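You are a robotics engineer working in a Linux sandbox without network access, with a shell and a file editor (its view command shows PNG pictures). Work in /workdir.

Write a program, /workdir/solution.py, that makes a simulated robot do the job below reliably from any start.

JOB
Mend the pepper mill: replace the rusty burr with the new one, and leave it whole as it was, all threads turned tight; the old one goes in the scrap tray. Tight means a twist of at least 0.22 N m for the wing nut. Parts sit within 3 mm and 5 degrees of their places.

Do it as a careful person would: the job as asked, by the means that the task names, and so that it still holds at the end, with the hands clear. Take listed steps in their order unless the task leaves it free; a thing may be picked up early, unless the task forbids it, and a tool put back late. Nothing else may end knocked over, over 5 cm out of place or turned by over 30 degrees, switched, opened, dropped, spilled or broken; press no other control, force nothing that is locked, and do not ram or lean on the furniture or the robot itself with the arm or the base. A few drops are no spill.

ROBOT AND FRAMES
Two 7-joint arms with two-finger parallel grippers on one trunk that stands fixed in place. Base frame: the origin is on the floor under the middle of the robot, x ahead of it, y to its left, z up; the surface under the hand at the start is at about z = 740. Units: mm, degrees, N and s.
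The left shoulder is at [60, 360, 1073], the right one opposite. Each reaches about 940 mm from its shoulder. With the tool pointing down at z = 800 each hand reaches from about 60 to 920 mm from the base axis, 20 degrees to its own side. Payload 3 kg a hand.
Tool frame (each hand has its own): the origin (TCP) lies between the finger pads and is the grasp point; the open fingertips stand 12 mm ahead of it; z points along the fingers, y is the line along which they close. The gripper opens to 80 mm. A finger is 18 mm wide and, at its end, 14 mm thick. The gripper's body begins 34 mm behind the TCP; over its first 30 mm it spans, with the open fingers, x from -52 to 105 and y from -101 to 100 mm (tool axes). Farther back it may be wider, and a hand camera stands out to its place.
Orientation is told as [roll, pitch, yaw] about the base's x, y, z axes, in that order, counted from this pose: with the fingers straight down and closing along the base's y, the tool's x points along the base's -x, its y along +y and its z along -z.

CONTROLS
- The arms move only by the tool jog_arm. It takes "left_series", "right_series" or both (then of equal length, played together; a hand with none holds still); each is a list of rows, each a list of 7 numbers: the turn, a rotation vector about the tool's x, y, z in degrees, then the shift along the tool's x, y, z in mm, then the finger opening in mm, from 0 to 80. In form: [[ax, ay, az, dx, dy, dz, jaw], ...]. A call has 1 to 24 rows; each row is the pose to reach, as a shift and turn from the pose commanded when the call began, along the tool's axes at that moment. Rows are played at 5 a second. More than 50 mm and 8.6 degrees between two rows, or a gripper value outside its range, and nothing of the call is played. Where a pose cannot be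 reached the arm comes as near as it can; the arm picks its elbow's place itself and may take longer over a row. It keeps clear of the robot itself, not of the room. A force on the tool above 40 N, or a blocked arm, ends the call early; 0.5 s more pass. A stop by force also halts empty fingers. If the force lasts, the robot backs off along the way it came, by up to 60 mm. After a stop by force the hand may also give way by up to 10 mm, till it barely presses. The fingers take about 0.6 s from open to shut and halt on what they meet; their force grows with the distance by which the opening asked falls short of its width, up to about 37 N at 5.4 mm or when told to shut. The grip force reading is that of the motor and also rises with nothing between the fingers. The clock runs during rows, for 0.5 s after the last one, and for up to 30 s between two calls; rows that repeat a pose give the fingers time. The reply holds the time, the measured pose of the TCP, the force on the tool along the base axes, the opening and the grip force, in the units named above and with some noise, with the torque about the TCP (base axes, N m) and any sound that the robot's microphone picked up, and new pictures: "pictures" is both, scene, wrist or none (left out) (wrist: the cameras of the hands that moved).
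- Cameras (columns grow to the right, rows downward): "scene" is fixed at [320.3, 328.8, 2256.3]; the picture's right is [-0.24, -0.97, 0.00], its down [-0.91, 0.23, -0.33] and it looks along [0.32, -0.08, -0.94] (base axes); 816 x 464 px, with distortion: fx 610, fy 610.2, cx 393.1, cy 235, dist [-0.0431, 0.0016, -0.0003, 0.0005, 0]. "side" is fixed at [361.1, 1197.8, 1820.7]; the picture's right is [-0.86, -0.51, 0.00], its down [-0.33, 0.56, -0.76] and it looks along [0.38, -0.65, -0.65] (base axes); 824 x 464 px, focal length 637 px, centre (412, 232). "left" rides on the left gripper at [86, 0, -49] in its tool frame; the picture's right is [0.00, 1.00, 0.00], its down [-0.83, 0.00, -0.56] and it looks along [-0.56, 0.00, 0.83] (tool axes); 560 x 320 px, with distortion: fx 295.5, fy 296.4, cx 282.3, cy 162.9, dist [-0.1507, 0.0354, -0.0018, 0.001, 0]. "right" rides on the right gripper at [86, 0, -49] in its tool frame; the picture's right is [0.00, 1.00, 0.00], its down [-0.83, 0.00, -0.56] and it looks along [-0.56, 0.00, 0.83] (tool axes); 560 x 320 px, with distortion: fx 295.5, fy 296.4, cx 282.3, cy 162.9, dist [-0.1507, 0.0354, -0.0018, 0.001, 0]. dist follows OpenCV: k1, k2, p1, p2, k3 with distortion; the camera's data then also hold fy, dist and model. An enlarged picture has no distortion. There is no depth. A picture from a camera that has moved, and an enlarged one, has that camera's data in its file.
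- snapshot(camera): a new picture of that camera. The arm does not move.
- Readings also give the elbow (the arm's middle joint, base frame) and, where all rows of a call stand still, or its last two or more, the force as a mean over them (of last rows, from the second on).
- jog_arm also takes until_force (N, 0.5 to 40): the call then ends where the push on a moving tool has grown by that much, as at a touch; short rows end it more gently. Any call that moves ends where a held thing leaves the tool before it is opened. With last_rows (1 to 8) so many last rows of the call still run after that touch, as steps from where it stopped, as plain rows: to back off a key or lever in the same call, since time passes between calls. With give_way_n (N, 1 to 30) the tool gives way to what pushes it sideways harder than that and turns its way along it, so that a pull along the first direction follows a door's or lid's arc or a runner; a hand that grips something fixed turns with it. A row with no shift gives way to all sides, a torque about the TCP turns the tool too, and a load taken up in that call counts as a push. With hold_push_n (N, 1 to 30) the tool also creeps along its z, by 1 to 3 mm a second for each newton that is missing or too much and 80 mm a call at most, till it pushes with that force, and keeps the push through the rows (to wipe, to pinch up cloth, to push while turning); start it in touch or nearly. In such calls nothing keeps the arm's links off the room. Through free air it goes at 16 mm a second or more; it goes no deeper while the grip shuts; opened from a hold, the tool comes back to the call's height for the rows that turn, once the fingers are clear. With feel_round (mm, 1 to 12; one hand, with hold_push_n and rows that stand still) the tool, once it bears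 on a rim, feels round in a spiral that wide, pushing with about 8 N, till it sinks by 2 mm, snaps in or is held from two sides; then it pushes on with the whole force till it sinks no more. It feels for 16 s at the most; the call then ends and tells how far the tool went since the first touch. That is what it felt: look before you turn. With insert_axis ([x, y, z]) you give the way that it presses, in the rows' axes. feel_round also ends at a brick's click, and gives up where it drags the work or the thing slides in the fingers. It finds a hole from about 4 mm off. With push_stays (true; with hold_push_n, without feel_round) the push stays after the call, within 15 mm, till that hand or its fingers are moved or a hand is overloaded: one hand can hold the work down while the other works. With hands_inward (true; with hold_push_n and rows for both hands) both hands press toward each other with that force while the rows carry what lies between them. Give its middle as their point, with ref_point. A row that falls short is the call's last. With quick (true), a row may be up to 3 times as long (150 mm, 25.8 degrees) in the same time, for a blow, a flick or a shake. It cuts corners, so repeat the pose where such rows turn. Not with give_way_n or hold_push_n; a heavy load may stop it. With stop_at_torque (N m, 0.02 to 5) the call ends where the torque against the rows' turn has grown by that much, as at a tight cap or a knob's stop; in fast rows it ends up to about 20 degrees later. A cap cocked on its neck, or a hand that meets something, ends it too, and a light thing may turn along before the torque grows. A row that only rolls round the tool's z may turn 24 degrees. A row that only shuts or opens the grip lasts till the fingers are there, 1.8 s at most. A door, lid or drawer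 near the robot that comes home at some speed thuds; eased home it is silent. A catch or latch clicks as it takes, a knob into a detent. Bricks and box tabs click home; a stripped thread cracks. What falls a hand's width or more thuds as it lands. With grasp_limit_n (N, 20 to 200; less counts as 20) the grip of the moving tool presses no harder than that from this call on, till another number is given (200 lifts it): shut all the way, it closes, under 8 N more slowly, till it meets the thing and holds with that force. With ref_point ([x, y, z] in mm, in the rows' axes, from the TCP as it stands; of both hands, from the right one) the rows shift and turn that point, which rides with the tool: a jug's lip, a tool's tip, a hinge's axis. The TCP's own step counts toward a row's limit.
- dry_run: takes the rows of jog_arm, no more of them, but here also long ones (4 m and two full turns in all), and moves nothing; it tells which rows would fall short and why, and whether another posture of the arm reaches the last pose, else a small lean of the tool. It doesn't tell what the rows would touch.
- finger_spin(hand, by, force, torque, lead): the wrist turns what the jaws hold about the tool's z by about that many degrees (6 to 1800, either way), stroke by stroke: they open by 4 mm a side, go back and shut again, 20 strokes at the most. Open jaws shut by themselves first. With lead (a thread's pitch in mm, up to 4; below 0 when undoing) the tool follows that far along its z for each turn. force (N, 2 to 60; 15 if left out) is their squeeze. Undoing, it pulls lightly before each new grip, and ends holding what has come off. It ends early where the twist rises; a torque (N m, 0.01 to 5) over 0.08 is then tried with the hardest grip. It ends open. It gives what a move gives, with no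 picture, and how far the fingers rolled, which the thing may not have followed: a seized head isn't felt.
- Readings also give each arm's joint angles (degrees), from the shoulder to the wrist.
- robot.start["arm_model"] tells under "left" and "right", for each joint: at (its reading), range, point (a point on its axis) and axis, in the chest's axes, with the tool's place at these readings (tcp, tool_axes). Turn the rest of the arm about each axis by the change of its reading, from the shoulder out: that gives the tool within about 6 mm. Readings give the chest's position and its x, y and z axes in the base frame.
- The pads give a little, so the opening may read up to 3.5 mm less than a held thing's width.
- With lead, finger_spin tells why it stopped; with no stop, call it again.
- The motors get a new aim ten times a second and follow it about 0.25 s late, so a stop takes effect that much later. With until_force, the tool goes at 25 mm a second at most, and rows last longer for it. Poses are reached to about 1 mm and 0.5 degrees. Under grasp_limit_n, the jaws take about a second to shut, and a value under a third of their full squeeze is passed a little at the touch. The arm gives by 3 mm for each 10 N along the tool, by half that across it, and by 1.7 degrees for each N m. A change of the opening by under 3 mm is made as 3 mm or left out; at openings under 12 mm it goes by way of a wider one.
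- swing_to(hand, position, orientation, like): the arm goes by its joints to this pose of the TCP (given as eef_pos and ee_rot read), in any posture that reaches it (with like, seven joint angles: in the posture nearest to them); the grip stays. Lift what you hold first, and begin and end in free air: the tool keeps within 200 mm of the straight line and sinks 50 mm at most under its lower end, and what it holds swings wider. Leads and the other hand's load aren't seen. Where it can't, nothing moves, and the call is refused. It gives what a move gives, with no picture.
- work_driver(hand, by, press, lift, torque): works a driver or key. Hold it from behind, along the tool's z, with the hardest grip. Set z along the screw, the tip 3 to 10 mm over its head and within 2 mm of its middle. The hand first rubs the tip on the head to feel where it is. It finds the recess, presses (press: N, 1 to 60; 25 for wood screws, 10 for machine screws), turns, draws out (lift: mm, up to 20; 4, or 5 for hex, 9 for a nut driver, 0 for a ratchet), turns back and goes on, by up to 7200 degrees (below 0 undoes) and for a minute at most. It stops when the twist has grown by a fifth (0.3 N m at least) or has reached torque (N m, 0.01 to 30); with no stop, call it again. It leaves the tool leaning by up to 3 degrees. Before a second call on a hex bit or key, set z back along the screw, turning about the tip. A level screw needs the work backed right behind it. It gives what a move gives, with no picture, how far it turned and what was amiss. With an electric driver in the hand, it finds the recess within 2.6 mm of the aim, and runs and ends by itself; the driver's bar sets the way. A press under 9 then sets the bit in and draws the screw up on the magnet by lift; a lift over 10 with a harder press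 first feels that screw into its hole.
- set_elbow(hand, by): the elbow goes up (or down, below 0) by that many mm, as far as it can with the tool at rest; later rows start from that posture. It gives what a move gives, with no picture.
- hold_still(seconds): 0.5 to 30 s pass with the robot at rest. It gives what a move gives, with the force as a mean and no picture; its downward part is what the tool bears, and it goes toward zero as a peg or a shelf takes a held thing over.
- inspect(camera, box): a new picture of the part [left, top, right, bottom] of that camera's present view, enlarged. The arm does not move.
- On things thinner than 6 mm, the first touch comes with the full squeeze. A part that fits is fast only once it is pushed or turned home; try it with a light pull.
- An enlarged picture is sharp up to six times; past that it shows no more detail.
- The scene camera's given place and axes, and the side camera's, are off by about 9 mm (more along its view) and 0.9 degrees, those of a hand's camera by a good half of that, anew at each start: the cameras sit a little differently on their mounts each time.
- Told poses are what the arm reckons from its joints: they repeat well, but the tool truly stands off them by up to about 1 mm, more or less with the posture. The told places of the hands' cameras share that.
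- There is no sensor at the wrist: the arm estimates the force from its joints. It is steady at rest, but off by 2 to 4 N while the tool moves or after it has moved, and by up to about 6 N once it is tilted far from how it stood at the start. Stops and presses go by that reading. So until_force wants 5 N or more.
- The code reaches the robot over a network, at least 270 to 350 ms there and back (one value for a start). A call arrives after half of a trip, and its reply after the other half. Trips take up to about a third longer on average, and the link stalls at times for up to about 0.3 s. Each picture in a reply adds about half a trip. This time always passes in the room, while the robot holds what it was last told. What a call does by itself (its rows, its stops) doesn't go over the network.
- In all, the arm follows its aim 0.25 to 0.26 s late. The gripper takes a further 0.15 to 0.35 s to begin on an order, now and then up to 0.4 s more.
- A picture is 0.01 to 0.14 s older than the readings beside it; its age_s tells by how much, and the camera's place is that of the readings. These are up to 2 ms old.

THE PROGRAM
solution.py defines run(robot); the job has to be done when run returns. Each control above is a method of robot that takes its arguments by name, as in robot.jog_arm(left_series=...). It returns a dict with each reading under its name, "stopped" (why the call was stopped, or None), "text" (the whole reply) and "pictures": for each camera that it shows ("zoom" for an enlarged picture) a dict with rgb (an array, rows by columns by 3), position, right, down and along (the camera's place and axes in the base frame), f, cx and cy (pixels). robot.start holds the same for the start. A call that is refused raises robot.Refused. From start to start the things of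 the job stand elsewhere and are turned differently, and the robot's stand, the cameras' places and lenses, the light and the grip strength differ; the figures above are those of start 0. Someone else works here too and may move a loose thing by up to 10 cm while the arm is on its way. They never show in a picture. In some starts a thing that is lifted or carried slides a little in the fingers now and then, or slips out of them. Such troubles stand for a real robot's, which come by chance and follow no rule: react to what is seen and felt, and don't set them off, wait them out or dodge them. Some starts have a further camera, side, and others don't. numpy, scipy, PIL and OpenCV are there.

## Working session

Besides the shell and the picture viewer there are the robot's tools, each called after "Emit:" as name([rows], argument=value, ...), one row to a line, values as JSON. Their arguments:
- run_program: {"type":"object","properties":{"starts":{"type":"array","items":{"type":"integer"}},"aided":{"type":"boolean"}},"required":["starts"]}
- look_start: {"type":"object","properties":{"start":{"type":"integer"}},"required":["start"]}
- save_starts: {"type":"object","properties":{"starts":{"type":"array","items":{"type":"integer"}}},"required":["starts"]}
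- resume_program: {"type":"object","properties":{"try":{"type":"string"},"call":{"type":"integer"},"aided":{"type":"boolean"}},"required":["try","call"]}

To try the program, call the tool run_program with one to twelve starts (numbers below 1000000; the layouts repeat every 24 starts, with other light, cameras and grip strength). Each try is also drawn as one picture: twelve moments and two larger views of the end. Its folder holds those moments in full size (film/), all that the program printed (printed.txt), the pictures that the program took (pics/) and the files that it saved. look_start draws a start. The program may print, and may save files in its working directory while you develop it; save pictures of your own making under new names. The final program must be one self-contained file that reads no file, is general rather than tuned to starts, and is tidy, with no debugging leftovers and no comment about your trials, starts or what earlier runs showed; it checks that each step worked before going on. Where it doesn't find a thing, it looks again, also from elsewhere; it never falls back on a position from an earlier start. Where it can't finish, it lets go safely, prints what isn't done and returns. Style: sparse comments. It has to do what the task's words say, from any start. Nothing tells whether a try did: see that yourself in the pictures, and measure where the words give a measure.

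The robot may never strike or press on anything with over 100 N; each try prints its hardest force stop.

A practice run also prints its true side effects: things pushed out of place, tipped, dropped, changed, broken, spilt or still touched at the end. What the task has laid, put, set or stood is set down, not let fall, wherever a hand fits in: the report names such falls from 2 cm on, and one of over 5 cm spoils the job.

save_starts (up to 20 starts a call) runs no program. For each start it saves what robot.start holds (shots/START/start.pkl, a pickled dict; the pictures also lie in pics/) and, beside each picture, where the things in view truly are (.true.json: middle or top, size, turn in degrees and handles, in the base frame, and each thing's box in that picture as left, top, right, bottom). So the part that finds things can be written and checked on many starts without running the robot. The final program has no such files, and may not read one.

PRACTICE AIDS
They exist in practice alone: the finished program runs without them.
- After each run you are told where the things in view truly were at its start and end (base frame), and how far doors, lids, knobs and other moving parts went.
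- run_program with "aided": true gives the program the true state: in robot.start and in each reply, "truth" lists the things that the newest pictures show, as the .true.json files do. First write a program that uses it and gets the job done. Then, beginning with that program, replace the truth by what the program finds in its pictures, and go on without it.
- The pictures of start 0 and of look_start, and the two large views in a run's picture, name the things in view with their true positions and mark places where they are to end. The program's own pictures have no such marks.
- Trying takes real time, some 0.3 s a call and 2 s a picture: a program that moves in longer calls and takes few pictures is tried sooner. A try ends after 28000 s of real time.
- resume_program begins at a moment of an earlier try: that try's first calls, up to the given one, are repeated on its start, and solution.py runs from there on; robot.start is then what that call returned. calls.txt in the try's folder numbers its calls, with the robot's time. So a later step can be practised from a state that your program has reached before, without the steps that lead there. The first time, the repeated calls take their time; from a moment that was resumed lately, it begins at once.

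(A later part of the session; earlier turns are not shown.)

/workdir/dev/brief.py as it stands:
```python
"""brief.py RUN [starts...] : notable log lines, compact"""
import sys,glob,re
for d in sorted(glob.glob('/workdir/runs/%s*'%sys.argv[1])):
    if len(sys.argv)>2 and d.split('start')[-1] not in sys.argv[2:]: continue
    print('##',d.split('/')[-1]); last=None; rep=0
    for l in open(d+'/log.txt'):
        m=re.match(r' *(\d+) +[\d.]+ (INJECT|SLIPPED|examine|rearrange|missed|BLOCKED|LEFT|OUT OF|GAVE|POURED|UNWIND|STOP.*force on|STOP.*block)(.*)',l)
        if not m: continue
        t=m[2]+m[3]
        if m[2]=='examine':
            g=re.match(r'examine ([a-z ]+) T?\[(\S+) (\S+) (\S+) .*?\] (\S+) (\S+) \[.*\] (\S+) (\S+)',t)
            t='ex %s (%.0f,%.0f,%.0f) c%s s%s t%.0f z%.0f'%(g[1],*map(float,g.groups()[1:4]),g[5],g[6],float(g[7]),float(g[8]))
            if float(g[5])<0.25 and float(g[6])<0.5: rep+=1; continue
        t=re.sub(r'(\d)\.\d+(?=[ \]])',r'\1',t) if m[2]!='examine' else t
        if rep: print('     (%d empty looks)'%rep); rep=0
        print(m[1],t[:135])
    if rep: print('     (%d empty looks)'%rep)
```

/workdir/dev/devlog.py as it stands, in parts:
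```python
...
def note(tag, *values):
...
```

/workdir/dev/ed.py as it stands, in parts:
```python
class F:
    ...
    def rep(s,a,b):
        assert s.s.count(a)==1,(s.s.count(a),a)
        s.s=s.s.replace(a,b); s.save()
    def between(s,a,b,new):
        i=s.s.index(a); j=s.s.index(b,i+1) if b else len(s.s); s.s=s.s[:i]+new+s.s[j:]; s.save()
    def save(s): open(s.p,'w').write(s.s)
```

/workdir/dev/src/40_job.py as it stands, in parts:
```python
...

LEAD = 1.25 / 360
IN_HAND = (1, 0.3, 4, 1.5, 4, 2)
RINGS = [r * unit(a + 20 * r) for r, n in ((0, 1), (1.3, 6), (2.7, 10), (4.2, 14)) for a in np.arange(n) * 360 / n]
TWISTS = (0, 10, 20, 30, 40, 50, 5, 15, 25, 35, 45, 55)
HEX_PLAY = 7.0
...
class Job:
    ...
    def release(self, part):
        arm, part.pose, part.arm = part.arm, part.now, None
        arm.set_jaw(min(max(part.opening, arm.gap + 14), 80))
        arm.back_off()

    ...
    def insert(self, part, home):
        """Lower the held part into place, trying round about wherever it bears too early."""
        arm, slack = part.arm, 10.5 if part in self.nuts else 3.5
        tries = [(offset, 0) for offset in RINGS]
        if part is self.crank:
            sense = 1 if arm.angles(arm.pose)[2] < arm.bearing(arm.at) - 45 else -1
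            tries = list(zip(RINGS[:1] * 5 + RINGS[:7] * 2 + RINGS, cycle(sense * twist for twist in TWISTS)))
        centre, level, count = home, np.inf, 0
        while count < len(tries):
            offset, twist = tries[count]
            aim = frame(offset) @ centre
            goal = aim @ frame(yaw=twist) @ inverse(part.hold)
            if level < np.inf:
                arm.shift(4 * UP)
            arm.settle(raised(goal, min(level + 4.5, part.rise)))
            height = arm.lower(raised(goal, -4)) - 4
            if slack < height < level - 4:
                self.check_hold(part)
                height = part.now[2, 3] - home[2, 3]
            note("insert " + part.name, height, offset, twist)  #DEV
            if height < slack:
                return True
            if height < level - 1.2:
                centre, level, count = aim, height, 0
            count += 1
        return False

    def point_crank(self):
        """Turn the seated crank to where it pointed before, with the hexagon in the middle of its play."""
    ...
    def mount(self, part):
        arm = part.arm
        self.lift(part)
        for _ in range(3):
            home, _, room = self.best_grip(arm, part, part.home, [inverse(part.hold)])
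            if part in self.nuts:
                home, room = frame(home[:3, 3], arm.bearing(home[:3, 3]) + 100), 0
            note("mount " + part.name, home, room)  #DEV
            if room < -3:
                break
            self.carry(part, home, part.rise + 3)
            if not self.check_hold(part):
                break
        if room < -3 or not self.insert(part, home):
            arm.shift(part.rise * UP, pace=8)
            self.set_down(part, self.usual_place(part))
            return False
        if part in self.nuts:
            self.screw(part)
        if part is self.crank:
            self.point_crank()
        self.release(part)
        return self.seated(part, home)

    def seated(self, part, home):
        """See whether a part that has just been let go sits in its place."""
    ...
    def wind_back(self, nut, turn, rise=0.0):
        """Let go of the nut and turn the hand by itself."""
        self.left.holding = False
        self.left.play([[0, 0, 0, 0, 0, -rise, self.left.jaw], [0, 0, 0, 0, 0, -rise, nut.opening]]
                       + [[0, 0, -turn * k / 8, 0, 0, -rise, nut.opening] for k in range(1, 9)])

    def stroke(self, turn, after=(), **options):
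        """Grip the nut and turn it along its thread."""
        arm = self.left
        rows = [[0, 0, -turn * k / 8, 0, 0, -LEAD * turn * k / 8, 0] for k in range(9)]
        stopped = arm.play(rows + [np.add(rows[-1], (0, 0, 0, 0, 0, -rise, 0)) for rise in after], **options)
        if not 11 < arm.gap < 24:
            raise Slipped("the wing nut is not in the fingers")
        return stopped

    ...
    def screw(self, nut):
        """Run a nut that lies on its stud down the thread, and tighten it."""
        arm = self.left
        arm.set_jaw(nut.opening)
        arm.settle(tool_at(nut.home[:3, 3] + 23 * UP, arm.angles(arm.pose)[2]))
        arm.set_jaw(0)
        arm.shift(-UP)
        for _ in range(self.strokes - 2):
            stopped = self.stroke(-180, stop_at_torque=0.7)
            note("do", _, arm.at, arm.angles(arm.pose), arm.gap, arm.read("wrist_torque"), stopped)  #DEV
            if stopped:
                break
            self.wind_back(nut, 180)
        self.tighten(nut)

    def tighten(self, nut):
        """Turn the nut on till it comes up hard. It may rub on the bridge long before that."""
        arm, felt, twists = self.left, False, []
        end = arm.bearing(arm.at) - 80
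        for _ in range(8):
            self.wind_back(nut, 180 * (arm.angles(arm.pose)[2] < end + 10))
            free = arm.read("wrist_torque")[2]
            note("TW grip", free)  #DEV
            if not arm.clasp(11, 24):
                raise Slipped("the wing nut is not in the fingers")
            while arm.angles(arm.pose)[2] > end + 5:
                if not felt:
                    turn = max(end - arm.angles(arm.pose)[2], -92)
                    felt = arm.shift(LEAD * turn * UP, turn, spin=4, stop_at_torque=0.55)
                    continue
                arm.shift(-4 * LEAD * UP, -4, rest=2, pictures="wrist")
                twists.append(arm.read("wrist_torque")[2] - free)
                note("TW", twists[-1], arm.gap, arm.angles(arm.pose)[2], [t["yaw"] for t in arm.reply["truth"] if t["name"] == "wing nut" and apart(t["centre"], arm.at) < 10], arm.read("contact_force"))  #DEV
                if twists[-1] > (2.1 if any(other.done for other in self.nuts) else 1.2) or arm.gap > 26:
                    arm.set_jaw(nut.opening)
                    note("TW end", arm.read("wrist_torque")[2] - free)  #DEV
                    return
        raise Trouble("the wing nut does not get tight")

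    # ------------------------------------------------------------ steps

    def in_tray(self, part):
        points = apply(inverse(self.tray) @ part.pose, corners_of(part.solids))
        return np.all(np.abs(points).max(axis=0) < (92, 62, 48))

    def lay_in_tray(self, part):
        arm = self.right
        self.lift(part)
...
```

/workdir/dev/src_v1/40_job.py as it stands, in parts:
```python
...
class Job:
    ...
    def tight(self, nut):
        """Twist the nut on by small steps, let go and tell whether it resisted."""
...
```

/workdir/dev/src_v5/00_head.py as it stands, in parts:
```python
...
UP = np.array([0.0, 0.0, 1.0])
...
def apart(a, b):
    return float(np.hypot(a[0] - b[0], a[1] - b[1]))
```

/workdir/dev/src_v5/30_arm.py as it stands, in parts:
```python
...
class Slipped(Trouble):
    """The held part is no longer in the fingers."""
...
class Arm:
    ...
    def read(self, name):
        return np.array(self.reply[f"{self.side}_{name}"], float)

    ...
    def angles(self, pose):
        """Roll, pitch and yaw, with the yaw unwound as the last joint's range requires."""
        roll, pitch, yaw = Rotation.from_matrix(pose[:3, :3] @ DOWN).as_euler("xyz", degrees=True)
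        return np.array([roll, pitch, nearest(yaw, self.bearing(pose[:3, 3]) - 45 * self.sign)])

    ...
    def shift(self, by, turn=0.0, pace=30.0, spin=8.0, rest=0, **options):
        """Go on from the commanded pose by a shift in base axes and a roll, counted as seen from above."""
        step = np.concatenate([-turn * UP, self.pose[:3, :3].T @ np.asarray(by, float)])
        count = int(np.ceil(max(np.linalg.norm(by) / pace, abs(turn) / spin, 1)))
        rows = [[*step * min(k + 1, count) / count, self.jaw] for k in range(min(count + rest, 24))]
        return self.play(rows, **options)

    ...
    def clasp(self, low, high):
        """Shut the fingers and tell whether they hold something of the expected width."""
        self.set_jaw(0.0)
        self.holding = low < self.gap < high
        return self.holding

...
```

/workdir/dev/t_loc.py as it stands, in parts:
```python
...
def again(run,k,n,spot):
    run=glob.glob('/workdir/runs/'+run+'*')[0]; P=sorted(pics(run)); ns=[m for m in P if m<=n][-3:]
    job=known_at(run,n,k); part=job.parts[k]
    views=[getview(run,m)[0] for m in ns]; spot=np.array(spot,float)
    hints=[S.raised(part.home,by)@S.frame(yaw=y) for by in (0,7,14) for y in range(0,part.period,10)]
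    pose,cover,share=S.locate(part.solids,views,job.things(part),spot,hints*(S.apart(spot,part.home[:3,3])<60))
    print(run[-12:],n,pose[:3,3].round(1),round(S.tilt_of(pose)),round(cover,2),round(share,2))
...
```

```bash
cd /workdir && cat dev/src/00_head.py dev/src/30_arm.py; cat dev/build.py dev/lint.py dev/twstat.py
```

```text
"""Replace the rusty burr of a pepper mill with the new one and put the mill together again."""
from contextlib import suppress
from itertools import chain, cycle, product

import cv2
import numpy as np
from scipy.spatial import ConvexHull
from scipy.spatial.transform import Rotation
from scipy.special import expit

DOWN = np.diag([-1.0, 1.0, -1.0])
UP = np.array([0.0, 0.0, 1.0])
TABLE = 740.0
ALOFT = TABLE + 250


class Trouble(Exception):
    """A step did not work."""


# ---------------------------------------------------------------- frames

def frame(at=(0, 0, 0), yaw=0.0, pitch=0.0, roll=0.0):
    pose = np.eye(4)
    pose[:3, :3] = Rotation.from_euler("xyz", [roll, pitch, yaw], degrees=True).as_matrix()
    pose[:3, 3] = at
    return pose


def tool_at(at, yaw, pitch=0.0, roll=0.0):
    pose = frame(at, yaw, pitch, roll)
    pose[:3, :3] = pose[:3, :3] @ DOWN
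    return pose


def nudge(step):
    """The pose of a shift (mm) and a rotation vector (degrees)."""
    pose = np.eye(4)
    pose[:3, :3] = Rotation.from_rotvec(step[3:], degrees=True).as_matrix()
    pose[:3, 3] = step[:3]
    return pose


def inverse(pose):
    back = np.eye(4)
    back[:3, :3] = pose[:3, :3].T
    back[:3, 3] = -pose[:3, :3].T @ pose[:3, 3]
    return back


def apply(pose, points):
    return np.asarray(points, float) @ pose[:3, :3].T + pose[:3, 3]


def raised(pose, by):
    return frame((0, 0, by)) @ pose


def backed(tool, by=35.0):
    return tool @ frame(-by * UP)


def yaw_of(pose):
    return np.degrees(np.arctan2(pose[1, 0], pose[0, 0]))


def tilt_of(pose):
    return np.degrees(np.arccos(np.clip(pose[2, 2], -1, 1)))


def heading(vector):
    return np.degrees(np.arctan2(vector[1], vector[0]))


def unit(angle):
    return np.array([np.cos(np.radians(angle)), np.sin(np.radians(angle)), 0.0])


def nearest(angle, to, period=360.0):
    return to + (angle - to + period / 2) % period - period / 2


def apart(a, b):
    return float(np.hypot(a[0] - b[0], a[1] - b[1]))


# ---------------------------------------------------------------- arms

class Slipped(Trouble):
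    """The held part is no longer in the fingers."""


class Blocked(Trouble):
    """The hand did not get to where it was sent."""


class Arm:
    def __init__(self, robot, side):
        self.robot, self.side, self.reply = robot, side, robot.start
        self.sign = 1 if side == "left" else -1
        model = robot.start["arm_model"][side]
        self.shoulder = np.add(robot.start["chest position"], model["point"][0])
        self.easy_joints = [float(angle) for angle in model["at"]]
        self.jaw, self.holding = 80.0, False
        self.fix, self.tint = np.eye(4), None

    def read(self, name):
        return np.array(self.reply[f"{self.side}_{name}"], float)

    @property
    def pose(self):
        roll, pitch, yaw = self.read("ee_rot")
        return tool_at(self.read("eef_pos"), yaw, pitch, roll)

    @property
    def at(self):
        return self.read("eef_pos")

    @property
    def gap(self):
        return float(self.read("finger_gap"))

    def bearing(self, point):
        return heading(np.asarray(point)[:2] - self.shoulder[:2])

    def angles(self, pose):
        """Roll, pitch and yaw, with the yaw unwound as the last joint's range requires."""
        roll, pitch, yaw = Rotation.from_matrix(pose[:3, :3] @ DOWN).as_euler("xyz", degrees=True)
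        return np.array([roll, pitch, nearest(yaw, self.bearing(pose[:3, 3]) - 45 * self.sign)])

    def wrist(self, pose):
        """The flange and the middle of the wrist at a tool pose, counted from the shoulder."""
        axis = pose[:3, 2]
        flange = pose[:3, 3] - 207 * axis - self.shoulder
        across = flange - (flange @ axis) * axis
        return flange, flange - 88 * across / np.linalg.norm(across)

    def posture(self, pose):
        """The reach that is left over (mm) and the bend of the wrist (joint 6), the elbow being up."""
        axis, (flange, wrist) = pose[:3, 2], self.wrist(pose)
        span = np.linalg.norm(wrist)
        slope = np.arccos(min((393 ** 2 + span ** 2 - 327 ** 2) / (2 * 393 * span), 1)) - np.arcsin(wrist[2] / span)
        lean = np.arctan2(axis @ unit(heading(flange)), -axis[2])
        return 719 - span, 78 - np.degrees(slope + lean)

    def forearm_clearance(self, pose, obstacles):
        """The wrist and the forearm's side bar, taken as balls, against the table and the obstacles' corners."""
        flange, wrist = self.wrist(pose)
        aside = self.sign * np.cross(pose[:3, 2], flange - wrist) / 88
        back = 0.3 * UP - wrist / np.linalg.norm(wrist)
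        bar = [wrist + 85 * aside + k * back for k in (0, 50, 100)]
        balls = self.shoulder + np.array([flange, wrist, wrist + 45 * aside, *bar])
        corners = np.concatenate([apply(place, corners_of(solids)) for solids, place in obstacles])
        return min(np.linalg.norm(corners[:, None] - balls, axis=2).min(), balls[:, 2].min() - TABLE) - 55

    def reaches(self, pose):
        spare, bend = self.posture(pose)
        turn = self.sign * (self.angles(pose)[2] - self.bearing(pose[:3, 3]))
        return spare > 3 and bend > -30 and -197 < turn < 112 and apart(pose[:3, 3], self.shoulder) > 280

    def drawn_in(self, pose, spare=5.0):
        """The pose, drawn toward the shoulder as far as the arm's reach demands."""
        for _ in range(5):
            lack = min(spare - self.posture(pose)[0], apart(pose[:3, 3], self.shoulder) - 400)
            if lack > 0:
                pose = frame(-lack * unit(self.bearing(pose[:3, 3]))) @ pose
        return pose

    def play(self, rows, **options):
        rows = [[float(value) for value in row] for row in rows]
        self.reply = self.robot.jog_arm(**{f"{self.side}_series": rows}, **options)
        self.jaw = rows[-1][6]
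        stopped = self.reply["stopped"]
        if self.holding and self.jaw == 0:
            if stopped and "left the tool" in stopped:
                self.reply = self.robot.hold_still(seconds=0.8)
            if self.gap < 1.5:
                self.holding = False
                raise Slipped("a part slipped from the fingers")
        return stopped

    def shift(self, by, turn=0.0, pace=30.0, spin=8.0, rest=0, **options):
        """Go on from the commanded pose by a shift in base axes and a roll, counted as seen from above."""
        step = np.concatenate([-turn * UP, self.pose[:3, :3].T @ np.asarray(by, float)])
        count = int(np.ceil(max(np.linalg.norm(by) / pace, abs(turn) / spin, 1)))
        rows = [[*step * min(k + 1, count) / count, self.jaw] for k in range(min(count + rest, 24))]
        return self.play(rows, **options)

    def course(self, start, goal, pace):
        """The way between two poses, straight where the reach allows, in legs of rows that ease in and out."""
        def along(share):
            return self.drawn_in(tool_at(start[:3, 3] + share * way, *(first + share * turn)[::-1]), spare)

        first, way = self.angles(start), goal[:3, 3] - start[:3, 3]
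        turn, spare = self.angles(goal) - first, min(5, self.posture(start)[0], self.posture(goal)[0])
        length = 20 * np.linalg.norm(np.diff([along(k / 20)[:3, 3] for k in range(21)], axis=0), axis=1).max()
        span = max(length / pace, np.hypot(abs(turn[0]) + abs(turn[2]), turn[1]) / 7.8)
        legs = int(span // 20) + 1
        speeds = np.ones(max(int(np.ceil(span / legs + (span > 1))), 1))
        speeds[[0, -1]] = 0.5
        return [[along((leg + share) / legs) for share in np.cumsum(speeds) / speeds.sum()] for leg in range(legs)]

    def move(self, goal, jaw=None, pace=42.0, rest=0, via=(), **options):
        """Go to a pose by way of others. Returns why the move was stopped, if it was."""
        stops = [self.pose, *via, goal]
        legs = [leg for start, end in zip(stops, stops[1:]) for leg in self.course(start, end, pace)]
        stopped = None
        while legs and not stopped:
            poses = legs.pop(0)
            while legs and len(poses) + len(legs[0]) < 23:
                poses = poses + poses[-1:] + legs.pop(0)
            steps = inverse(self.pose) @ np.array(poses + poses[-1:] * rest)
            turns = Rotation.from_matrix(steps[:, :3, :3]).as_rotvec(degrees=True)
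            rows = [[*turn, *step[:3, 3], self.jaw if jaw is None else jaw] for turn, step in zip(turns, steps)]
            stopped = self.play(rows, **options) or (None if self.near(poses[-1], 7, 3) else "the hand fell short")
        return stopped

    def near(self, goal, distance, angle):
        error = inverse(goal) @ self.pose
        turn = np.degrees(Rotation.from_matrix(error[:3, :3]).magnitude())
        return np.linalg.norm(error[:3, 3]) < distance and turn < angle

    def go(self, goal, jaw=None, height=0.0):
        """Move through free air, crossing over at a given height or higher, and make sure of arriving."""
        for attempt in range(4):
            if attempt == 2:
                self.unwind()
                height = max(height, ALOFT + 40)
            ends = () if self.near(raised(goal, self.at[2] - goal[2, 3]), 25, 20) else (self.pose, goal)
            via = [self.drawn_in(raised(end, height - end[2, 3])) for end in ends if end[2, 3] < height - 5]
            stopped = self.move(goal, jaw, via=via)
            if self.near(goal, 5, 3):
                return
            if stopped and "short" not in stopped:
                raise Blocked(f"the {self.side} hand was stopped on its way: {stopped}")
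        raise Blocked(f"the {self.side} hand cannot get to {goal[:3, 3].round()}")

    def unwind(self):
        """Take up the easiest posture again, high over the table, when joints have run into their ends."""
        aloft = tool_at(self.shoulder + (620, 0, 10), 0)
        self.move(self.drawn_in(raised(self.pose, aloft[2, 3] - self.at[2])))
        if self.at[2] > ALOFT - 10:
            self.move(aloft)
        note("UNWIND", self.pose, self.read("joint angles"))  #DEV
        if self.at[2] > aloft[2, 3] - 30:
            with suppress(self.robot.Refused):
                self.reply = self.robot.swing_to(hand=self.side, position=aloft[:3, 3].tolist(),
                                                 orientation=[0.0, 0.0, 0.0], like=self.easy_joints)

    def settle(self, goal):
        for _ in range(3):
            if not self.near(goal, 0.45, 0.25):
                self.move(goal, rest=1)

    def lower(self, goal, force=6.0):
        """Go down toward a pose till something is felt. Returns the height left."""
        for _ in range(6):
            level = self.at[2]
            stopped = self.move(goal, pace=2.5 if level - goal[2, 3] < 45 else 4.5, until_force=force)
            if not stopped or level - self.at[2] < 1.5:
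                break
        return self.at[2] - goal[2, 3]

    def back_off(self):
        self.shift(-35 * self.pose[:3, 2], pace=8)
        self.shift(25 * UP)

    def set_jaw(self, opening):
        self.holding = False
        self.play([[0, 0, 0, 0, 0, 0, opening]] * 2)

    def clasp(self, low, high):
        """Shut the fingers and tell whether they hold something of the expected width."""
        self.set_jaw(0.0)
        self.holding = low < self.gap < high
        return self.holding

    def look(self):
        self.play([[0, 0, 0, 0, 0, 0, self.jaw]], pictures="wrist")
        view = View(self.reply["pictures"][self.side], self.fix, self.tint)
        view.fingers = [(fingers(self.gap), self.pose)]
        return view

    def aimed_at(self, point, yaw, pitch, distance):
        """The tool pose from which the hand's camera has a point in the middle of its picture."""
        sight = np.array([86.0, 0.0, -49.0]) + distance * np.array([-0.56, 0.0, 0.83])
        return self.drawn_in(tool_at(point - tool_at((0, 0, 0), yaw, pitch)[:3, :3] @ sight, yaw, pitch))

"""build.py [final | RUN STEP] [+file.py ...]  (+file: appended dev code)"""
import sys,glob,pickle,re
extra=[a[1:] for a in sys.argv[1:] if a[0]=='+']; args=[a for a in sys.argv[1:] if a[0]!='+']
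src=''.join(open(f).read() for f in sorted(glob.glob('/workdir/dev/src/*.py')))
if args==['final']:
    src=''.join(l for l in src.splitlines(True) if '#DEV' not in l)
else:
    state=None
    if len(args)==2:
        raw=open(glob.glob('/workdir/runs/%s*/state%02d.pkl'%(args[0],int(args[1])))[0],'rb').read()
        print('resume at call',pickle.loads(raw)[1]); state=raw.hex()
    src+=open('/workdir/dev/devlog.py').read()+'\nRESUME=%r\n'%state
    for f in extra: src+='\n'+open('/workdir/dev/'+f).read()
compile(src,'solution.py','exec')
open('/workdir/solution.py','w').write(src); print(len(src.splitlines()),'lines')
"""unused names in solution.py"""
import ast,collections,re
src=open('/workdir/solution.py').read(); tree=ast.parse(src)
words=collections.Counter(re.findall(r'[A-Za-z_]\w*',src))
for n in ast.walk(tree):
    if isinstance(n,(ast.FunctionDef,ast.ClassDef)) and words[n.name]<2 and not n.name.startswith('__'): print('unused def',n.name)
    if isinstance(n,(ast.Import,ast.ImportFrom)):
        for a in n.names:
            if words[(a.asname or a.name)]<2: print('unused import',a.name)
    if isinstance(n,ast.FunctionDef):
        st={x.id for x in ast.walk(n) if isinstance(x,ast.Name) and isinstance(x.ctx,ast.Store)}|{a.arg for a in n.args.args}|{h.name for h in ast.walk(n) if isinstance(h,ast.ExceptHandler) and h.name}
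        ld={x.id for x in ast.walk(n) if isinstance(x,ast.Name) and isinstance(x.ctx,ast.Load)}
        for v in st-ld-{'_','self'}: print('unused local',n.name,v)
    if isinstance(n,ast.Attribute) and isinstance(n.ctx,ast.Store):
        if not any(isinstance(m,ast.Attribute) and isinstance(m.ctx,ast.Load) and m.attr==n.attr for m in ast.walk(tree)): print('attr never read',n.attr)
for n in tree.body:
    if isinstance(n,ast.Assign):
        for t in n.targets:
            if isinstance(t,ast.Name) and words[t.id]<2: print('unused const',t.id)
import builtins
defined={n.name for n in ast.walk(tree) if isinstance(n,(ast.FunctionDef,ast.ClassDef))}|{x.id for x in ast.walk(tree) if isinstance(x,ast.Name) and isinstance(x.ctx,ast.Store)}|{a.arg for a in ast.walk(tree) if isinstance(a,ast.arg)}|{(a.asname or a.name) for n in ast.walk(tree) if isinstance(n,(ast.Import,ast.ImportFrom)) for a in n.names}|{h.name for h in ast.walk(tree) if isinstance(h,ast.ExceptHandler)}|set(dir(builtins))
print('undefined',{x.id for x in ast.walk(tree) if isinstance(x,ast.Name)}-defined)
print('long',[i+1 for i,l in enumerate(src.splitlines()) if len(l)>120])
import glob,re,sys
for d in sorted(glob.glob('/workdir/runs/%s*'%sys.argv[1])):
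    if len(sys.argv)>2 and d.split('start')[-1] not in sys.argv[2:]: continue
    out='## '+d.split('start')[-1]; rows=[]
    for l in open(d+'/log.txt'):
        if ' TW grip' in l: rows.append('|')
        elif ' TW end' in l: out+='\n  %s ... %s end %s'%(sum(r!='|' for r in rows),' '.join(rows[-17:]),l.split()[-1]); rows=[]
        elif ' TW ' in l:
            m=re.search(r'TW (\S+) (\S+) (\S+) \[(\S*)\]',l); rows.append('%s:%.1f'%(m[4][:-2],float(m[1]))+('(g%.0f)'%float(m[2]) if float(m[2])>19 else ''))
        elif 'SOUND' in l and 'thud' not in l: out+=' '+l
    print(out)
```

```bash
cd /workdir && for d in runs/051*; do echo $d $(grep ' TW grip' $d/log.txt | awk '{printf "%s ", $NF}'); done; cat dev/ed.py; tail -n 60 dev/devlog.py
```

```text
runs/051_start53 -0.02 0.14 0.04 0.05 0.21 0.15 0.08
runs/051_start54 0.08 -0.09 0.00 0.00 0.08 -0.07 -0.14
runs/051_start56 0.05 -0.08 0.00 -0.13 0.11 0.02 -0.09
runs/051_start57 0.07 0.08 -0.08 0.06 -0.02 -0.01 0.03
runs/051_start58 -0.14 -0.15 -0.27 -0.22 -0.19 -0.24 -0.20
runs/051_start60 0.04 0.07 0.04 0.12 0.12 0.06 0.08
runs/051_start61 0.02 -0.01 0.18 0.02 -0.01 0.09 0.09
runs/051_start62 0.12 -0.05 0.10 0.00 0.02 0.05 0.01
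runs/051_start63 0.00 -0.03 -0.21 -0.06 -0.01 0.02 -0.02
runs/051_start64 0.06 -0.08 -0.01 0.00 0.02 -0.16 -0.12
runs/051_start65 -0.16 -0.04 0.21 0.10 0.01 0.03 0.04
runs/051_start66 0.12 0.00 -0.02 -0.10 0.01 -0.10 -0.05
class F:
    def __init__(s,name):
        import glob
        s.p=glob.glob('/workdir/dev/src/%s*.py'%name)[0] if name[0].isdigit() else '/workdir/dev/'+name
        s.s=open(s.p).read()
    def rep(s,a,b):
        assert s.s.count(a)==1,(s.s.count(a),a)
        s.s=s.s.replace(a,b); s.save()
    def between(s,a,b,new):
        i=s.s.index(a); j=s.s.index(b,i+1) if b else len(s.s); s.s=s.s[:i]+new+s.s[j:]; s.save()
    def save(s): open(s.p,'w').write(s.s)
    if LOG["file"] is None:
        LOG["file"] = open("log.txt", "w")
    LOG["file"].write("%4d %6.1f %s %s\n" % (LOG["n"], LOG["t"], tag, " ".join(_fmt(v) for v in values)))
    LOG["file"].flush()
    with open("notes.pkl", "ab") as f:
        pickle.dump((LOG["n"], tag, [str(v) if isinstance(v, Exception) else v for v in values]), f)


class Logged:
    def __init__(self, robot):
        self._r = robot
        self.start, self.Refused = robot.start, robot.Refused

    def __getattr__(self, name):
        def call(**kw):
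            out = getattr(self._r, name)(**kw)
            LOG["n"] += 1
            LOG["t"] = out.get("time_s", LOG["t"])
            with open("trace.txt", "a") as f:
                side = "right" if "right_series" in kw or kw.get("camera") == "right" or kw.get("hand") == "right" else "left"
                f.write("%d %.1f %s %s %s %s F%s T%s gap %s %s J%s\n" % (LOG["n"], LOG["t"], name, side[0], out.get(side + "_eef_pos"), out.get(side + "_ee_rot"),
                        out.get(side + "_contact_force"), out.get(side + "_wrist_torque"), out.get(side + "_finger_gap"), (out.get("stopped") or "")[:110], [round(a) for a in out.get(side + "_joint angles", [])]))
            s = out.get("stopped")
            if s and "as was asked" not in s and "amount asked" not in s:
                note("STOP", s)
            for l in out.get("text", "").splitlines():
                if l.startswith("heard"):
                    note("SOUND", l[:100])
            if out.get("pictures"):
                open("picorder.txt", "a").write("%d\n" % LOG["n"] * len(out["pictures"]))
                for t in out.get("truth", []):
                    key = t["name"]
                    if "top" in t or key == "leaflet":
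                        continue
                    line = (tuple(t.get("centre", t.get("top"))), t.get("yaw"), t.get("tilt"), tuple(t.get("foot_top_z", ())))
                    if line not in LOG["truth"].setdefault(key, []):
                        LOG["truth"][key] = LOG["truth"][key][-(2 if key in ("wing nut", "spindle block") else 0) or len(LOG["truth"][key]):] + [line]
                        note("      truth", key, *line)
            return out
        return call


def checkpoint(job, index, name):
    note("=====", index, name)
    state = {k: v for k, v in vars(job).items() if k in ("mill", "tray", "block", "spare_block", "strokes", "table")}
    parts = [{k: v for k, v in vars(p).items() if k in ("home", "pose", "hold", "lost", "done")} for p in job.parts]
    arms = [{k: v for k, v in vars(a).items() if k in ("fix", "tint", "jaw", "holding", "easy_joints", "shoulder")} for a in (job.left, job.right)]
    pickle.dump((index, LOG["n"], state, parts, arms), open("state%02d.pkl" % index, "wb"))


def resume(job):
    if RESUME is None:
        return 0
    index, LOG["n"], state, parts, arms = pickle.loads(bytes.fromhex(RESUME))
    vars(job).update(state)
    for p, d in zip(job.parts, parts):
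        vars(p).update(d)
    for a, d in zip((job.left, job.right), arms):
        vars(a).update(d)
    return index
```

```bash
cd /workdir && cp -r dev/src dev/src_v6 && python - <<'E'
import sys; sys.path.insert(0,'dev')
from ed import F
f=F('40')
f.between('    def tighten(self, nut):','    # ------------------------------------------------------------ steps','''    def grip_afresh(self, nut, turn):
        """Turn the hand back and take the nut again. Returns the twist that is read with the fingers open."""
        arm = self.left
        self.wind_back(nut, turn)
        arm.shift(0 * UP, rest=4)
        idle = arm.twist
        note("TW grip", idle)  #DEV
        if not arm.clasp(*NUT_GAPS):
            raise Slipped("the wing nut is not in the fingers")
        return idle

    def tighten(self, nut):
        """Turn the nut on, slowly and then in steps, till it comes up hard or its wings prise the fingers apart."""
        arm, rubbing = self.left, False
        end = arm.bearing(arm.at) - 80
        idle = self.grip_afresh(nut, 180 * (arm.yaw < end + 10))
        for _ in range(150):
            if arm.yaw < end + 5:
                idle = self.grip_afresh(nut, 180)
            if not rubbing:
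                turn = max(end - arm.yaw, -92)
                rubbing = arm.shift(LEAD * turn * UP, turn, spin=4, stop_at_torque=RUBBING)
                continue
            arm.shift(-4 * LEAD * UP, -4, rest=2)
            note("TW", arm.twist - idle, arm.gap, arm.yaw, peek(self, arm), arm.read("contact_force"))  #DEV
            if arm.twist - idle > HARD_UP or arm.gap > NUT_GAPS[1] + 2:
                note("TW end", 0.0)  #DEV
                return True
        return False

''')
f.rep('''        for _ in range(150):
            if arm.yaw < end + 5:
                idle = self.grip_afresh(nut, 180)
''','''        for _ in range(150):
            if arm.yaw < end + 5:
                idle = self.grip_afresh(nut, 180)
''')
f.rep('''        if not 11 < arm.gap < 24:
''','''        if not NUT_GAPS[0] < arm.gap < NUT_GAPS[1]:
''')
f.rep('''LEAD = 1.25 / 360
''','''LEAD = 1.25 / 360
NUT_GAPS = (11, 24)
RUBBING, HARD_UP = 0.55, 2.1  # N m; a nut may rub on the bridge long before it is home
''')
f.rep('''        """Run a nut that lies on its stud down the thread, and tighten it."""
''','''        """Run a nut that lies on its stud down the thread, and tell whether it has come tight."""
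''')
f.rep('''        self.tighten(nut)
''','''        return self.tighten(nut)
''')
f.rep('''        if part in self.nuts:
            self.screw(part)
        if part is self.crank:
            self.point_crank()
        self.release(part)
        return self.seated(part, home)
''','''        fast = part not in self.nuts or self.screw(part)
        if part is self.crank:
            self.point_crank()
        self.release(part)
        return self.seated(part, home) and fast
''')
f.s=f.s.replace('arm.angles(arm.pose)[2]','arm.yaw'); f.save()
g=F('30')
g.rep('''    def bearing(self, point):''','''    @property
    def yaw(self):
        return self.angles(self.pose)[2]

    @property
    def twist(self):
        return self.read("wrist_torque")[2]

    def bearing(self, point):''')
d=F('devlog.py')
d.s+='''

def peek(job, arm):
    if "truth" not in job.robot.start:
        return [0.0]
    reply = job.robot.snapshot(camera="left")
    return [t["yaw"] for t in reply.get("truth", []) if t["name"] == "wing nut" and apart(t["centre"], arm.at) < 10]
'''
d.save()
E
grep -n "arm.yaw" dev/src/40_job.py; python dev/build.py final && python dev/lint.py
```

```text
626:            sense = 1 if arm.yaw < arm.bearing(arm.at) - 45 else -1
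729:        turn = np.clip(arm.bearing(arm.at) + 100 - arm.yaw, 0, 188)
747:        arm.settle(tool_at(nut.home[:3, 3] + 23 * UP, arm.yaw))
773:        idle = self.grip_afresh(nut, 180 * (arm.yaw < end + 10))
775:            if arm.yaw < end + 5:
778:                turn = max(end - arm.yaw, -92)
782:            note("TW", arm.twist - idle, arm.gap, arm.yaw, peek(self, arm), arm.read("contact_force"))  #DEV
1643 lines
undefined set()
long []
```

```bash
cd /workdir && python - <<'E'
import sys; sys.path.insert(0,'dev')
from ed import F
f=F('40')
f.between('''        idle = self.grip_afresh(nut, 180 * (arm.yaw < end + 10))
        for _ in range(150):''','''        return False

    # ------------------------------------------------------------ steps''','''        for _ in range(8):
            idle = self.grip_afresh(nut, 180 * (arm.yaw < end + 10))
            while not rubbing and arm.yaw > end + 5:
                turn = max(end - arm.yaw, -92)
                rubbing = arm.shift(LEAD * turn * UP, turn, spin=4, stop_at_torque=RUBBING)
            for _ in range(int((arm.yaw - end) // 4)):
                arm.shift(-4 * LEAD * UP, -4, rest=2)
                note("TW", arm.twist - idle, arm.gap, arm.yaw, peek(self, arm), arm.read("contact_force"))  #DEV
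                if arm.twist - idle > HARD_UP or arm.gap > NUT_GAPS[1] + 2:
                    note("TW end", 0.0)  #DEV
                    return True
''')
E
sed -n 755,790p dev/src/40_job.py; python dev/build.py final && python dev/lint.py; python dev/build.py
```

```text
            self.wind_back(nut, 180)
        return self.tighten(nut)

    def grip_afresh(self, nut, turn):
        """Turn the hand back and take the nut again. Returns the twist that is read with the fingers open."""
        arm = self.left
        self.wind_back(nut, turn)
        arm.shift(0 * UP, rest=4)
        idle = arm.twist
        note("TW grip", idle)  #DEV
        if not arm.clasp(*NUT_GAPS):
            raise Slipped("the wing nut is not in the fingers")
        return idle

    def tighten(self, nut):
        """Turn the nut on, slowly and then in steps, till it comes up hard or its wings prise the fingers apart."""
        arm, rubbing = self.left, False
        end = arm.bearing(arm.at) - 80
        for _ in range(8):
            idle = self.grip_afresh(nut, 180 * (arm.yaw < end + 10))
            while not rubbing and arm.yaw > end + 5:
                turn = max(end - arm.yaw, -92)
                rubbing = arm.shift(LEAD * turn * UP, turn, spin=4, stop_at_torque=RUBBING)
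            for _ in range(int((arm.yaw - end) // 4)):
                arm.shift(-4 * LEAD * UP, -4, rest=2)
                note("TW", arm.twist - idle, arm.gap, arm.yaw, peek(self, arm), arm.read("contact_force"))  #DEV
                if arm.twist - idle > HARD_UP or arm.gap > NUT_GAPS[1] + 2:
                    note("TW end", 0.0)  #DEV
                    return True
        return False

    # ------------------------------------------------------------ steps

    def in_tray(self, part):
        points = apply(inverse(self.tray) @ part.pose, corners_of(part.solids))
        return np.all(np.abs(points).max(axis=0) < (92, 62, 48))
1641 lines
undefined set()
long []
1767 lines
```

Emit:
run_program(starts=[54,56,58,65,3,10,17,22], aided=true)

```text
start 54: the program ran to its end; ended at 1319 s after 610 calls; force stops 0; side effects: none; picture: runs/052_start54/film.png
truly, at the start (base frame, mm): burr middle [671.0, -23.0, 813.0], turned -85.0 degrees; green hopper middle [800.0, 120.0, 840.0], turned -90.0 degrees; red bridge middle [800.0, 120.0, 883.0], turned -90.0 degrees; crank middle [833.0, 101.0, 927.0], turned -30.0 degrees; wing nut middle [800.0, 180.0, 892.0], turned -90.0 degrees; wing nut middle [800.0, 60.0, 892.0], turned -90.0 degrees; rusty burr middle [800.0, 120.0, 861.0], turned -90.0 degrees; scrap tray top [820.0, -195.0, 744.0], turned -90.0 degrees; spindle block middle [671.0, -23.0, 750.0], turned -85.0 degrees
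truly, at the end (base frame, mm): burr middle [800.0, 120.0, 861.0], turned -90.0 degrees; green hopper middle [800.0, 119.0, 840.0], turned -102.0 degrees; red bridge middle [801.0, 119.0, 883.0], turned -90.0 degrees; crank middle [834.0, 101.0, 927.0], turned -30.0 degrees; wing nut middle [800.0, 180.0, 893.0], turned 82.0 degrees; wing nut middle [800.0, 60.0, 892.0], turned 165.0 degrees; rusty burr middle [818.0, -200.0, 757.0], turned 92.0 degrees; scrap tray top [820.0, -195.0, 744.0], turned -90.0 degrees
The mill is mended.

start 56: the program ran to its end; ended at 1231 s after 570 calls; force stops 0; side effects: none; picture: runs/052_start56/film.png
truly, at the start (base frame, mm): burr middle [700.0, -9.0, 813.0], turned -122.0 degrees; green hopper middle [800.0, 120.0, 840.0], turned -90.0 degrees; red bridge middle [800.0, 120.0, 883.0], turned -90.0 degrees; crank middle [833.0, 101.0, 927.0], turned -30.0 degrees; wing nut middle [800.0, 180.0, 892.0], turned -90.0 degrees; wing nut middle [800.0, 60.0, 892.0], turned -90.0 degrees; rusty burr middle [800.0, 120.0, 861.0], turned -90.0 degrees; scrap tray top [820.0, -195.0, 744.0], turned -90.0 degrees
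truly, at the end (base frame, mm): burr middle [800.0, 120.0, 861.0], turned -149.0 degrees; green hopper middle [801.0, 120.0, 840.0], turned -93.0 degrees; red bridge middle [801.0, 119.0, 883.0], turned -90.0 degrees; crank middle [834.0, 101.0, 927.0], turned -29.0 degrees; wing nut middle [800.0, 180.0, 893.0], turned 83.0 degrees; wing nut middle [800.0, 60.0, 892.0], turned -174.0 degrees; rusty burr middle [820.0, -194.0, 757.0], turned 91.0 degrees; scrap tray top [820.0, -195.0, 744.0], turned -90.0 degrees
The mill is mended.

start 58: the program ran to its end; ended at 1136 s after 469 calls; force stops 0; side effects: none; picture: runs/052_start58/film.png
truly, at the start (base frame, mm): burr middle [643.0, -37.0, 813.0], turned -74.0 degrees; green hopper middle [800.0, 120.0, 840.0], turned -90.0 degrees; red bridge middle [800.0, 120.0, 883.0], turned -90.0 degrees; crank middle [833.0, 101.0, 927.0], turned -30.0 degrees; wing nut middle [800.0, 180.0, 892.0], turned -90.0 degrees; wing nut middle [800.0, 60.0, 892.0], turned -90.0 degrees; rusty burr middle [800.0, 120.0, 861.0], turned -90.0 degrees; scrap tray top [820.0, -195.0, 744.0], turned -90.0 degrees; spindle block middle [643.0, -37.0, 750.0], turned -74.0 degrees
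truly, at the end (base frame, mm): burr middle [801.0, 119.0, 861.0], turned -89.0 degrees; green hopper middle [800.0, 120.0, 840.0], turned -95.0 degrees; red bridge middle [801.0, 119.0, 883.0], turned -90.0 degrees; crank middle [834.0, 101.0, 927.0], turned -29.0 degrees; wing nut middle [800.0, 180.0, 893.0], turned 86.0 degrees; wing nut middle [800.0, 60.0, 892.0], turned -129.0 degrees; rusty burr middle [819.0, -197.0, 757.0], turned 92.0 degrees; scrap tray top [820.0, -195.0, 744.0], turned -90.0 degrees
The mill is mended.

start 65: the program ran to its end; ended at 1101 s after 474 calls; force stops 0; side effects: none; picture: runs/052_start65/film.png
truly, at the start (base frame, mm): burr middle [666.0, 15.0, 813.0], turned -66.0 degrees; green hopper middle [800.0, 120.0, 840.0], turned -90.0 degrees; red bridge middle [800.0, 120.0, 883.0], turned -90.0 degrees; crank middle [833.0, 101.0, 927.0], turned -30.0 degrees; wing nut middle [800.0, 180.0, 892.0], turned -90.0 degrees; wing nut middle [800.0, 60.0, 892.0], turned -90.0 degrees; rusty burr middle [800.0, 120.0, 861.0], turned -90.0 degrees; scrap tray top [820.0, -195.0, 744.0], turned -90.0 degrees; spindle block middle [666.0, 15.0, 750.0], turned -66.0 degrees; scrap tray middle [820.0, -195.0, 754.0], turned -90.0 degrees
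truly, at the end (base frame, mm): burr middle [800.0, 120.0, 861.0], turned -87.0 degrees; green hopper middle [800.0, 120.0, 840.0], turned -101.0 degrees; red bridge middle [801.0, 120.0, 883.0], turned -90.0 degrees; crank middle [835.0, 103.0, 928.0], turned -27.0 degrees; wing nut middle [800.0, 180.0, 893.0], turned 87.0 degrees; wing nut middle [800.0, 60.0, 892.0], turned -119.0 degrees; rusty burr middle [818.0, -194.0, 757.0], turned 91.0 degrees; scrap tray top [820.0, -195.0, 744.0], turned -90.0 degrees
The mill is mended.

start 3: the program ran to its end; ended at 1149 s after 479 calls; force stops 0; side effects: none; picture: runs/052_start3/film.png
truly, at the start (base frame, mm): burr middle [681.0, -22.0, 813.0], turned -75.0 degrees; green hopper middle [800.0, 120.0, 840.0], turned -90.0 degrees; red bridge middle [800.0, 120.0, 883.0], turned -90.0 degrees; crank middle [833.0, 101.0, 927.0], turned -30.0 degrees; wing nut middle [800.0, 180.0, 892.0], turned -90.0 degrees; wing nut middle [800.0, 60.0, 892.0], turned -90.0 degrees; rusty burr middle [800.0, 120.0, 861.0], turned -90.0 degrees; scrap tray top [820.0, -195.0, 744.0], turned -90.0 degrees
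truly, at the end (base frame, mm): burr middle [800.0, 120.0, 861.0], turned -89.0 degrees; green hopper middle [801.0, 119.0, 840.0], turned -90.0 degrees; red bridge middle [801.0, 119.0, 883.0], turned -90.0 degrees; crank middle [834.0, 101.0, 927.0], turned -29.0 degrees; wing nut middle [800.0, 180.0, 893.0], turned 86.0 degrees; wing nut middle [800.0, 60.0, 892.0], turned -146.0 degrees; rusty burr middle [820.0, -195.0, 757.0], turned 89.0 degrees; scrap tray top [820.0, -195.0, 744.0], turned -90.0 degrees
The mill is mended.

start 10: the program ran to its end; ended at 1144 s after 503 calls; force stops 0; side effects: none; picture: runs/052_start10/film.png
truly, at the start (base frame, mm): burr middle [643.0, -37.0, 813.0], turned -74.0 degrees; green hopper middle [800.0, 120.0, 840.0], turned -90.0 degrees; red bridge middle [800.0, 120.0, 883.0], turned -90.0 degrees; crank middle [833.0, 101.0, 927.0], turned -30.0 degrees; wing nut middle [800.0, 180.0, 892.0], turned -90.0 degrees; wing nut middle [800.0, 60.0, 892.0], turned -90.0 degrees; rusty burr middle [800.0, 120.0, 861.0], turned -90.0 degrees; scrap tray top [820.0, -195.0, 744.0], turned -90.0 degrees
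truly, at the end (base frame, mm): burr middle [800.0, 120.0, 861.0], turned -88.0 degrees; green hopper middle [800.0, 120.0, 840.0], turned -94.0 degrees; red bridge middle [801.0, 119.0, 883.0], turned -90.0 degrees; crank middle [834.0, 101.0, 927.0], turned -28.0 degrees; wing nut middle [800.0, 180.0, 893.0], turned 85.0 degrees; wing nut middle [800.0, 60.0, 892.0], turned -159.0 degrees; rusty burr middle [818.0, -187.0, 756.0], turned 90.0 degrees; scrap tray top [820.0, -195.0, 744.0], turned -90.0 degrees
The mill is mended.

start 17: the program ran to its end; ended at 1254 s after 550 calls; force stops 0; side effects: none; picture: runs/052_start17/film.png
truly, at the start (base frame, mm): burr middle [666.0, 15.0, 813.0], turned -66.0 degrees; green hopper middle [800.0, 120.0, 840.0], turned -90.0 degrees; red bridge middle [800.0, 120.0, 883.0], turned -90.0 degrees; crank middle [833.0, 101.0, 927.0], turned -30.0 degrees; wing nut middle [800.0, 180.0, 892.0], turned -90.0 degrees; wing nut middle [800.0, 60.0, 892.0], turned -90.0 degrees; rusty burr middle [800.0, 120.0, 861.0], turned -90.0 degrees; scrap tray top [820.0, -195.0, 744.0], turned -90.0 degrees; spindle block middle [666.0, 15.0, 750.0], turned -66.0 degrees
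truly, at the end (base frame, mm): burr middle [800.0, 120.0, 861.0], turned -87.0 degrees; green hopper middle [800.0, 120.0, 840.0], turned -98.0 degrees; red bridge middle [801.0, 120.0, 883.0], turned -90.0 degrees; crank middle [834.0, 103.0, 927.0], turned -27.0 degrees; wing nut middle [800.0, 180.0, 893.0], turned 86.0 degrees; wing nut middle [800.0, 60.0, 892.0], turned -108.0 degrees; rusty burr middle [819.0, -201.0, 757.0], turned 91.0 degrees; scrap tray top [820.0, -195.0, 744.0], turned -90.0 degrees
The mill is mended.

start 22: the program ran to its end; ended at 1856 s after 782 calls; force stops 1, the hardest at 42 N; side effects: none; picture: runs/052_start22/film.png
truly, at the start (base frame, mm): burr middle [636.0, -21.0, 813.0], turned -88.0 degrees; green hopper middle [800.0, 120.0, 840.0], turned -90.0 degrees; red bridge middle [800.0, 120.0, 883.0], turned -90.0 degrees; crank middle [833.0, 101.0, 927.0], turned -30.0 degrees; wing nut middle [800.0, 180.0, 892.0], turned -90.0 degrees; wing nut middle [800.0, 60.0, 892.0], turned -90.0 degrees; rusty burr middle [800.0, 120.0, 861.0], turned -90.0 degrees; scrap tray top [820.0, -195.0, 744.0], turned -90.0 degrees
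truly, at the end (base frame, mm): burr middle [801.0, 120.0, 861.0], turned -90.0 degrees; green hopper middle [800.0, 120.0, 840.0], turned -176.0 degrees; red bridge middle [800.0, 120.0, 883.0], turned -90.0 degrees; crank middle [834.0, 100.0, 927.0], turned -30.0 degrees; wing nut middle [800.0, 180.0, 893.0], turned -118.0 degrees; wing nut middle [800.0, 60.0, 892.0], turned -104.0 degrees; rusty burr middle [818.0, -193.0, 757.0], turned 91.0 degrees; scrap tray top [820.0, -195.0, 744.0], turned -90.0 degrees
The mill is mended.
```

```bash
cd /workdir && python dev/twstat.py 052; python dev/brief.py 052 22 | cut -c1-220 | head -90
```

```text
## 10
  9 ... | | | | -153:-0.0 -156:0.1 -159:0.3 -159:0.9 -159:1.2 -159:1.3(g21) -159:1.8(g23) -159:2.0(g25) -159:2.6(g28) end 0.00
  16 ... 125:0.8 | 122:0.9 118:1.1 114:1.1 111:1.1 107:1.0 103:1.1 99:1.2 96:1.0 92:1.0 88:1.3 85:1.3 85:1.6(g20) 85:1.7(g22) 85:2.1(g25) 85:2.6(g27) end 0.00
## 17
  6 ... | | | | -109:1.0 -109:1.4 -109:1.4 -109:1.8(g21) -109:2.1(g23) -109:2.4(g26) end 0.00
  14 ... | | | 117:0.7 113:0.7 109:0.7 106:0.7 102:0.6 98:0.9 94:0.7 90:0.7 86:0.8 85:1.3 85:1.5 85:1.8(g20) 85:1.9(g23) 85:2.4(g25) end 0.00
## 22
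  5 ... | | | | -105:1.0 -105:1.3 -105:1.6(g20) -105:1.8(g22) -105:2.4(g25) end 0.00
  23 ... 86:0.6(g25) 86:0.6(g25) 86:0.5(g25) 86:0.5(g25) :0.2(g24) :0.0 :0.2 :0.2 | | -118:1.2 -118:1.4(g20) -118:1.7(g22) -118:0.8(g25) -118:0.7(g25) -118:0.8(g26) -118:0.8(g27) end 0.00
## 3
  6 ... | | | | -147:1.1 -147:1.4 -147:1.5(g19) -147:1.7(g21) -147:2.1(g24) -147:2.5(g26) end 0.00
  6 ... | | | 86:0.9 86:1.3 85:1.4(g20) 85:1.8(g23) 85:2.1(g25) 85:2.7(g28) end 0.00
## 54
  17 ... -153:0.4 -157:0.3 -160:0.4 -164:0.6 -167:0.6 -171:0.6 -175:0.6 -179:0.7 178:0.8 174:0.7 171:0.8 167:1.0 164:0.9 164:1.3 164:1.8(g21) 164:1.9(g23) 164:2.3(g25) end 0.00
  44 ... 128:1.2 | 124:1.1 121:1.2 117:1.1 113:1.1 109:1.5 106:1.2 102:1.2(g19) 98:1.4(g19) 95:1.3(g20) 91:1.3(g20) 87:1.4(g20) 84:1.5(g20) 82:1.8(g21) 82:2.0(g23) 82:2.5(g25) end 0.00
## 56
  11 ... | | | | -155:0.5 -158:0.5 -162:0.4 -165:0.4 -169:0.4 -172:0.5 -175:0.6 -175:1.4 -175:1.6 -175:1.8(g20) -175:2.1(g22) end 0.00
  47 ... 131:0.8 127:0.9 123:1.0 | 119:0.9 115:0.7 111:0.9 107:1.0 104:0.9 100:1.0 96:1.2 92:1.1 88:1.1 85:1.2 83:1.6 83:1.9 83:2.2(g21) end 0.00
## 58
  5 ... | | | | -130:0.9 -130:1.4 -130:1.6(g19) -130:1.9(g21) -130:2.2(g24) end 0.00
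  7 ... | | | 95:0.9 91:0.9 87:0.7 86:1.5 86:1.8 86:1.9(g20) 86:2.2(g23) end 0.00
## 65
  4 ... | | | | -120:0.9 -120:1.7 -120:1.9 -120:2.2(g20) end 0.00
  5 ... | | | 97:1.0 93:0.9 89:0.9 87:1.3 86:2.3 end 0.00
## 052_start22
40 SLIPPED crank [668 551 942 | -0 -0 28]
50 ex crank (595,478,738) c0.78 s0.97 t0 z738
168 SLIPPED hopper [782 303 779 | 0 -0 -75]
178 ex hopper (797,297,739) c0.89 s1.00 t0 z739
248 ex hopper (796,301,737) c0.88 s0.99 t1 z737
259 ex hopper (796,301,737) c0.88 s0.99 t1 z737
270 SLIPPED hopper [794 300 930 | -0 -0 -75]
279 ex hopper (702,229,763) c0.91 s0.92 t70 z737
279 rearrange hopper [702 229 765 | -6 69 -103] left T[652 182 787 | 5 25 -114] 7 T[-1 -44 56 | 27 -41 -18]
307 ex hopper (783,305,737) c0.88 s0.99 t1 z737
339 ex bridge (598,247,739) c0.83 s0.98 t0 z738
349 SLIPPED bridge [598 247 763 | 0 0 -53]
358 ex bridge (599,248,738) c0.83 s0.98 t0 z738
566 STOP stopped in row 3 (left hand): the force on the tool passed its limit at 42 N (the readings are from after the stop); the commanded
575 SLIPPED wing nut [782 183 880 | 0 3 -16]
582 ex wing nut (801,181,879) c0.54 s0.82 t1 z879
708 SLIPPED crank [600 469 944 | 0 -0 34]
718 ex crank (548,426,749) c0.74 s0.92 t88 z738
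718 rearrange crank [547 425 750 | -87 -0 36] left T[594 487 754 | 0 -32 -53] 25 T[-0 0 0 | 0 56 0]
746 ex crank (668,553,737) c0.77 s0.99 t1 z737
```

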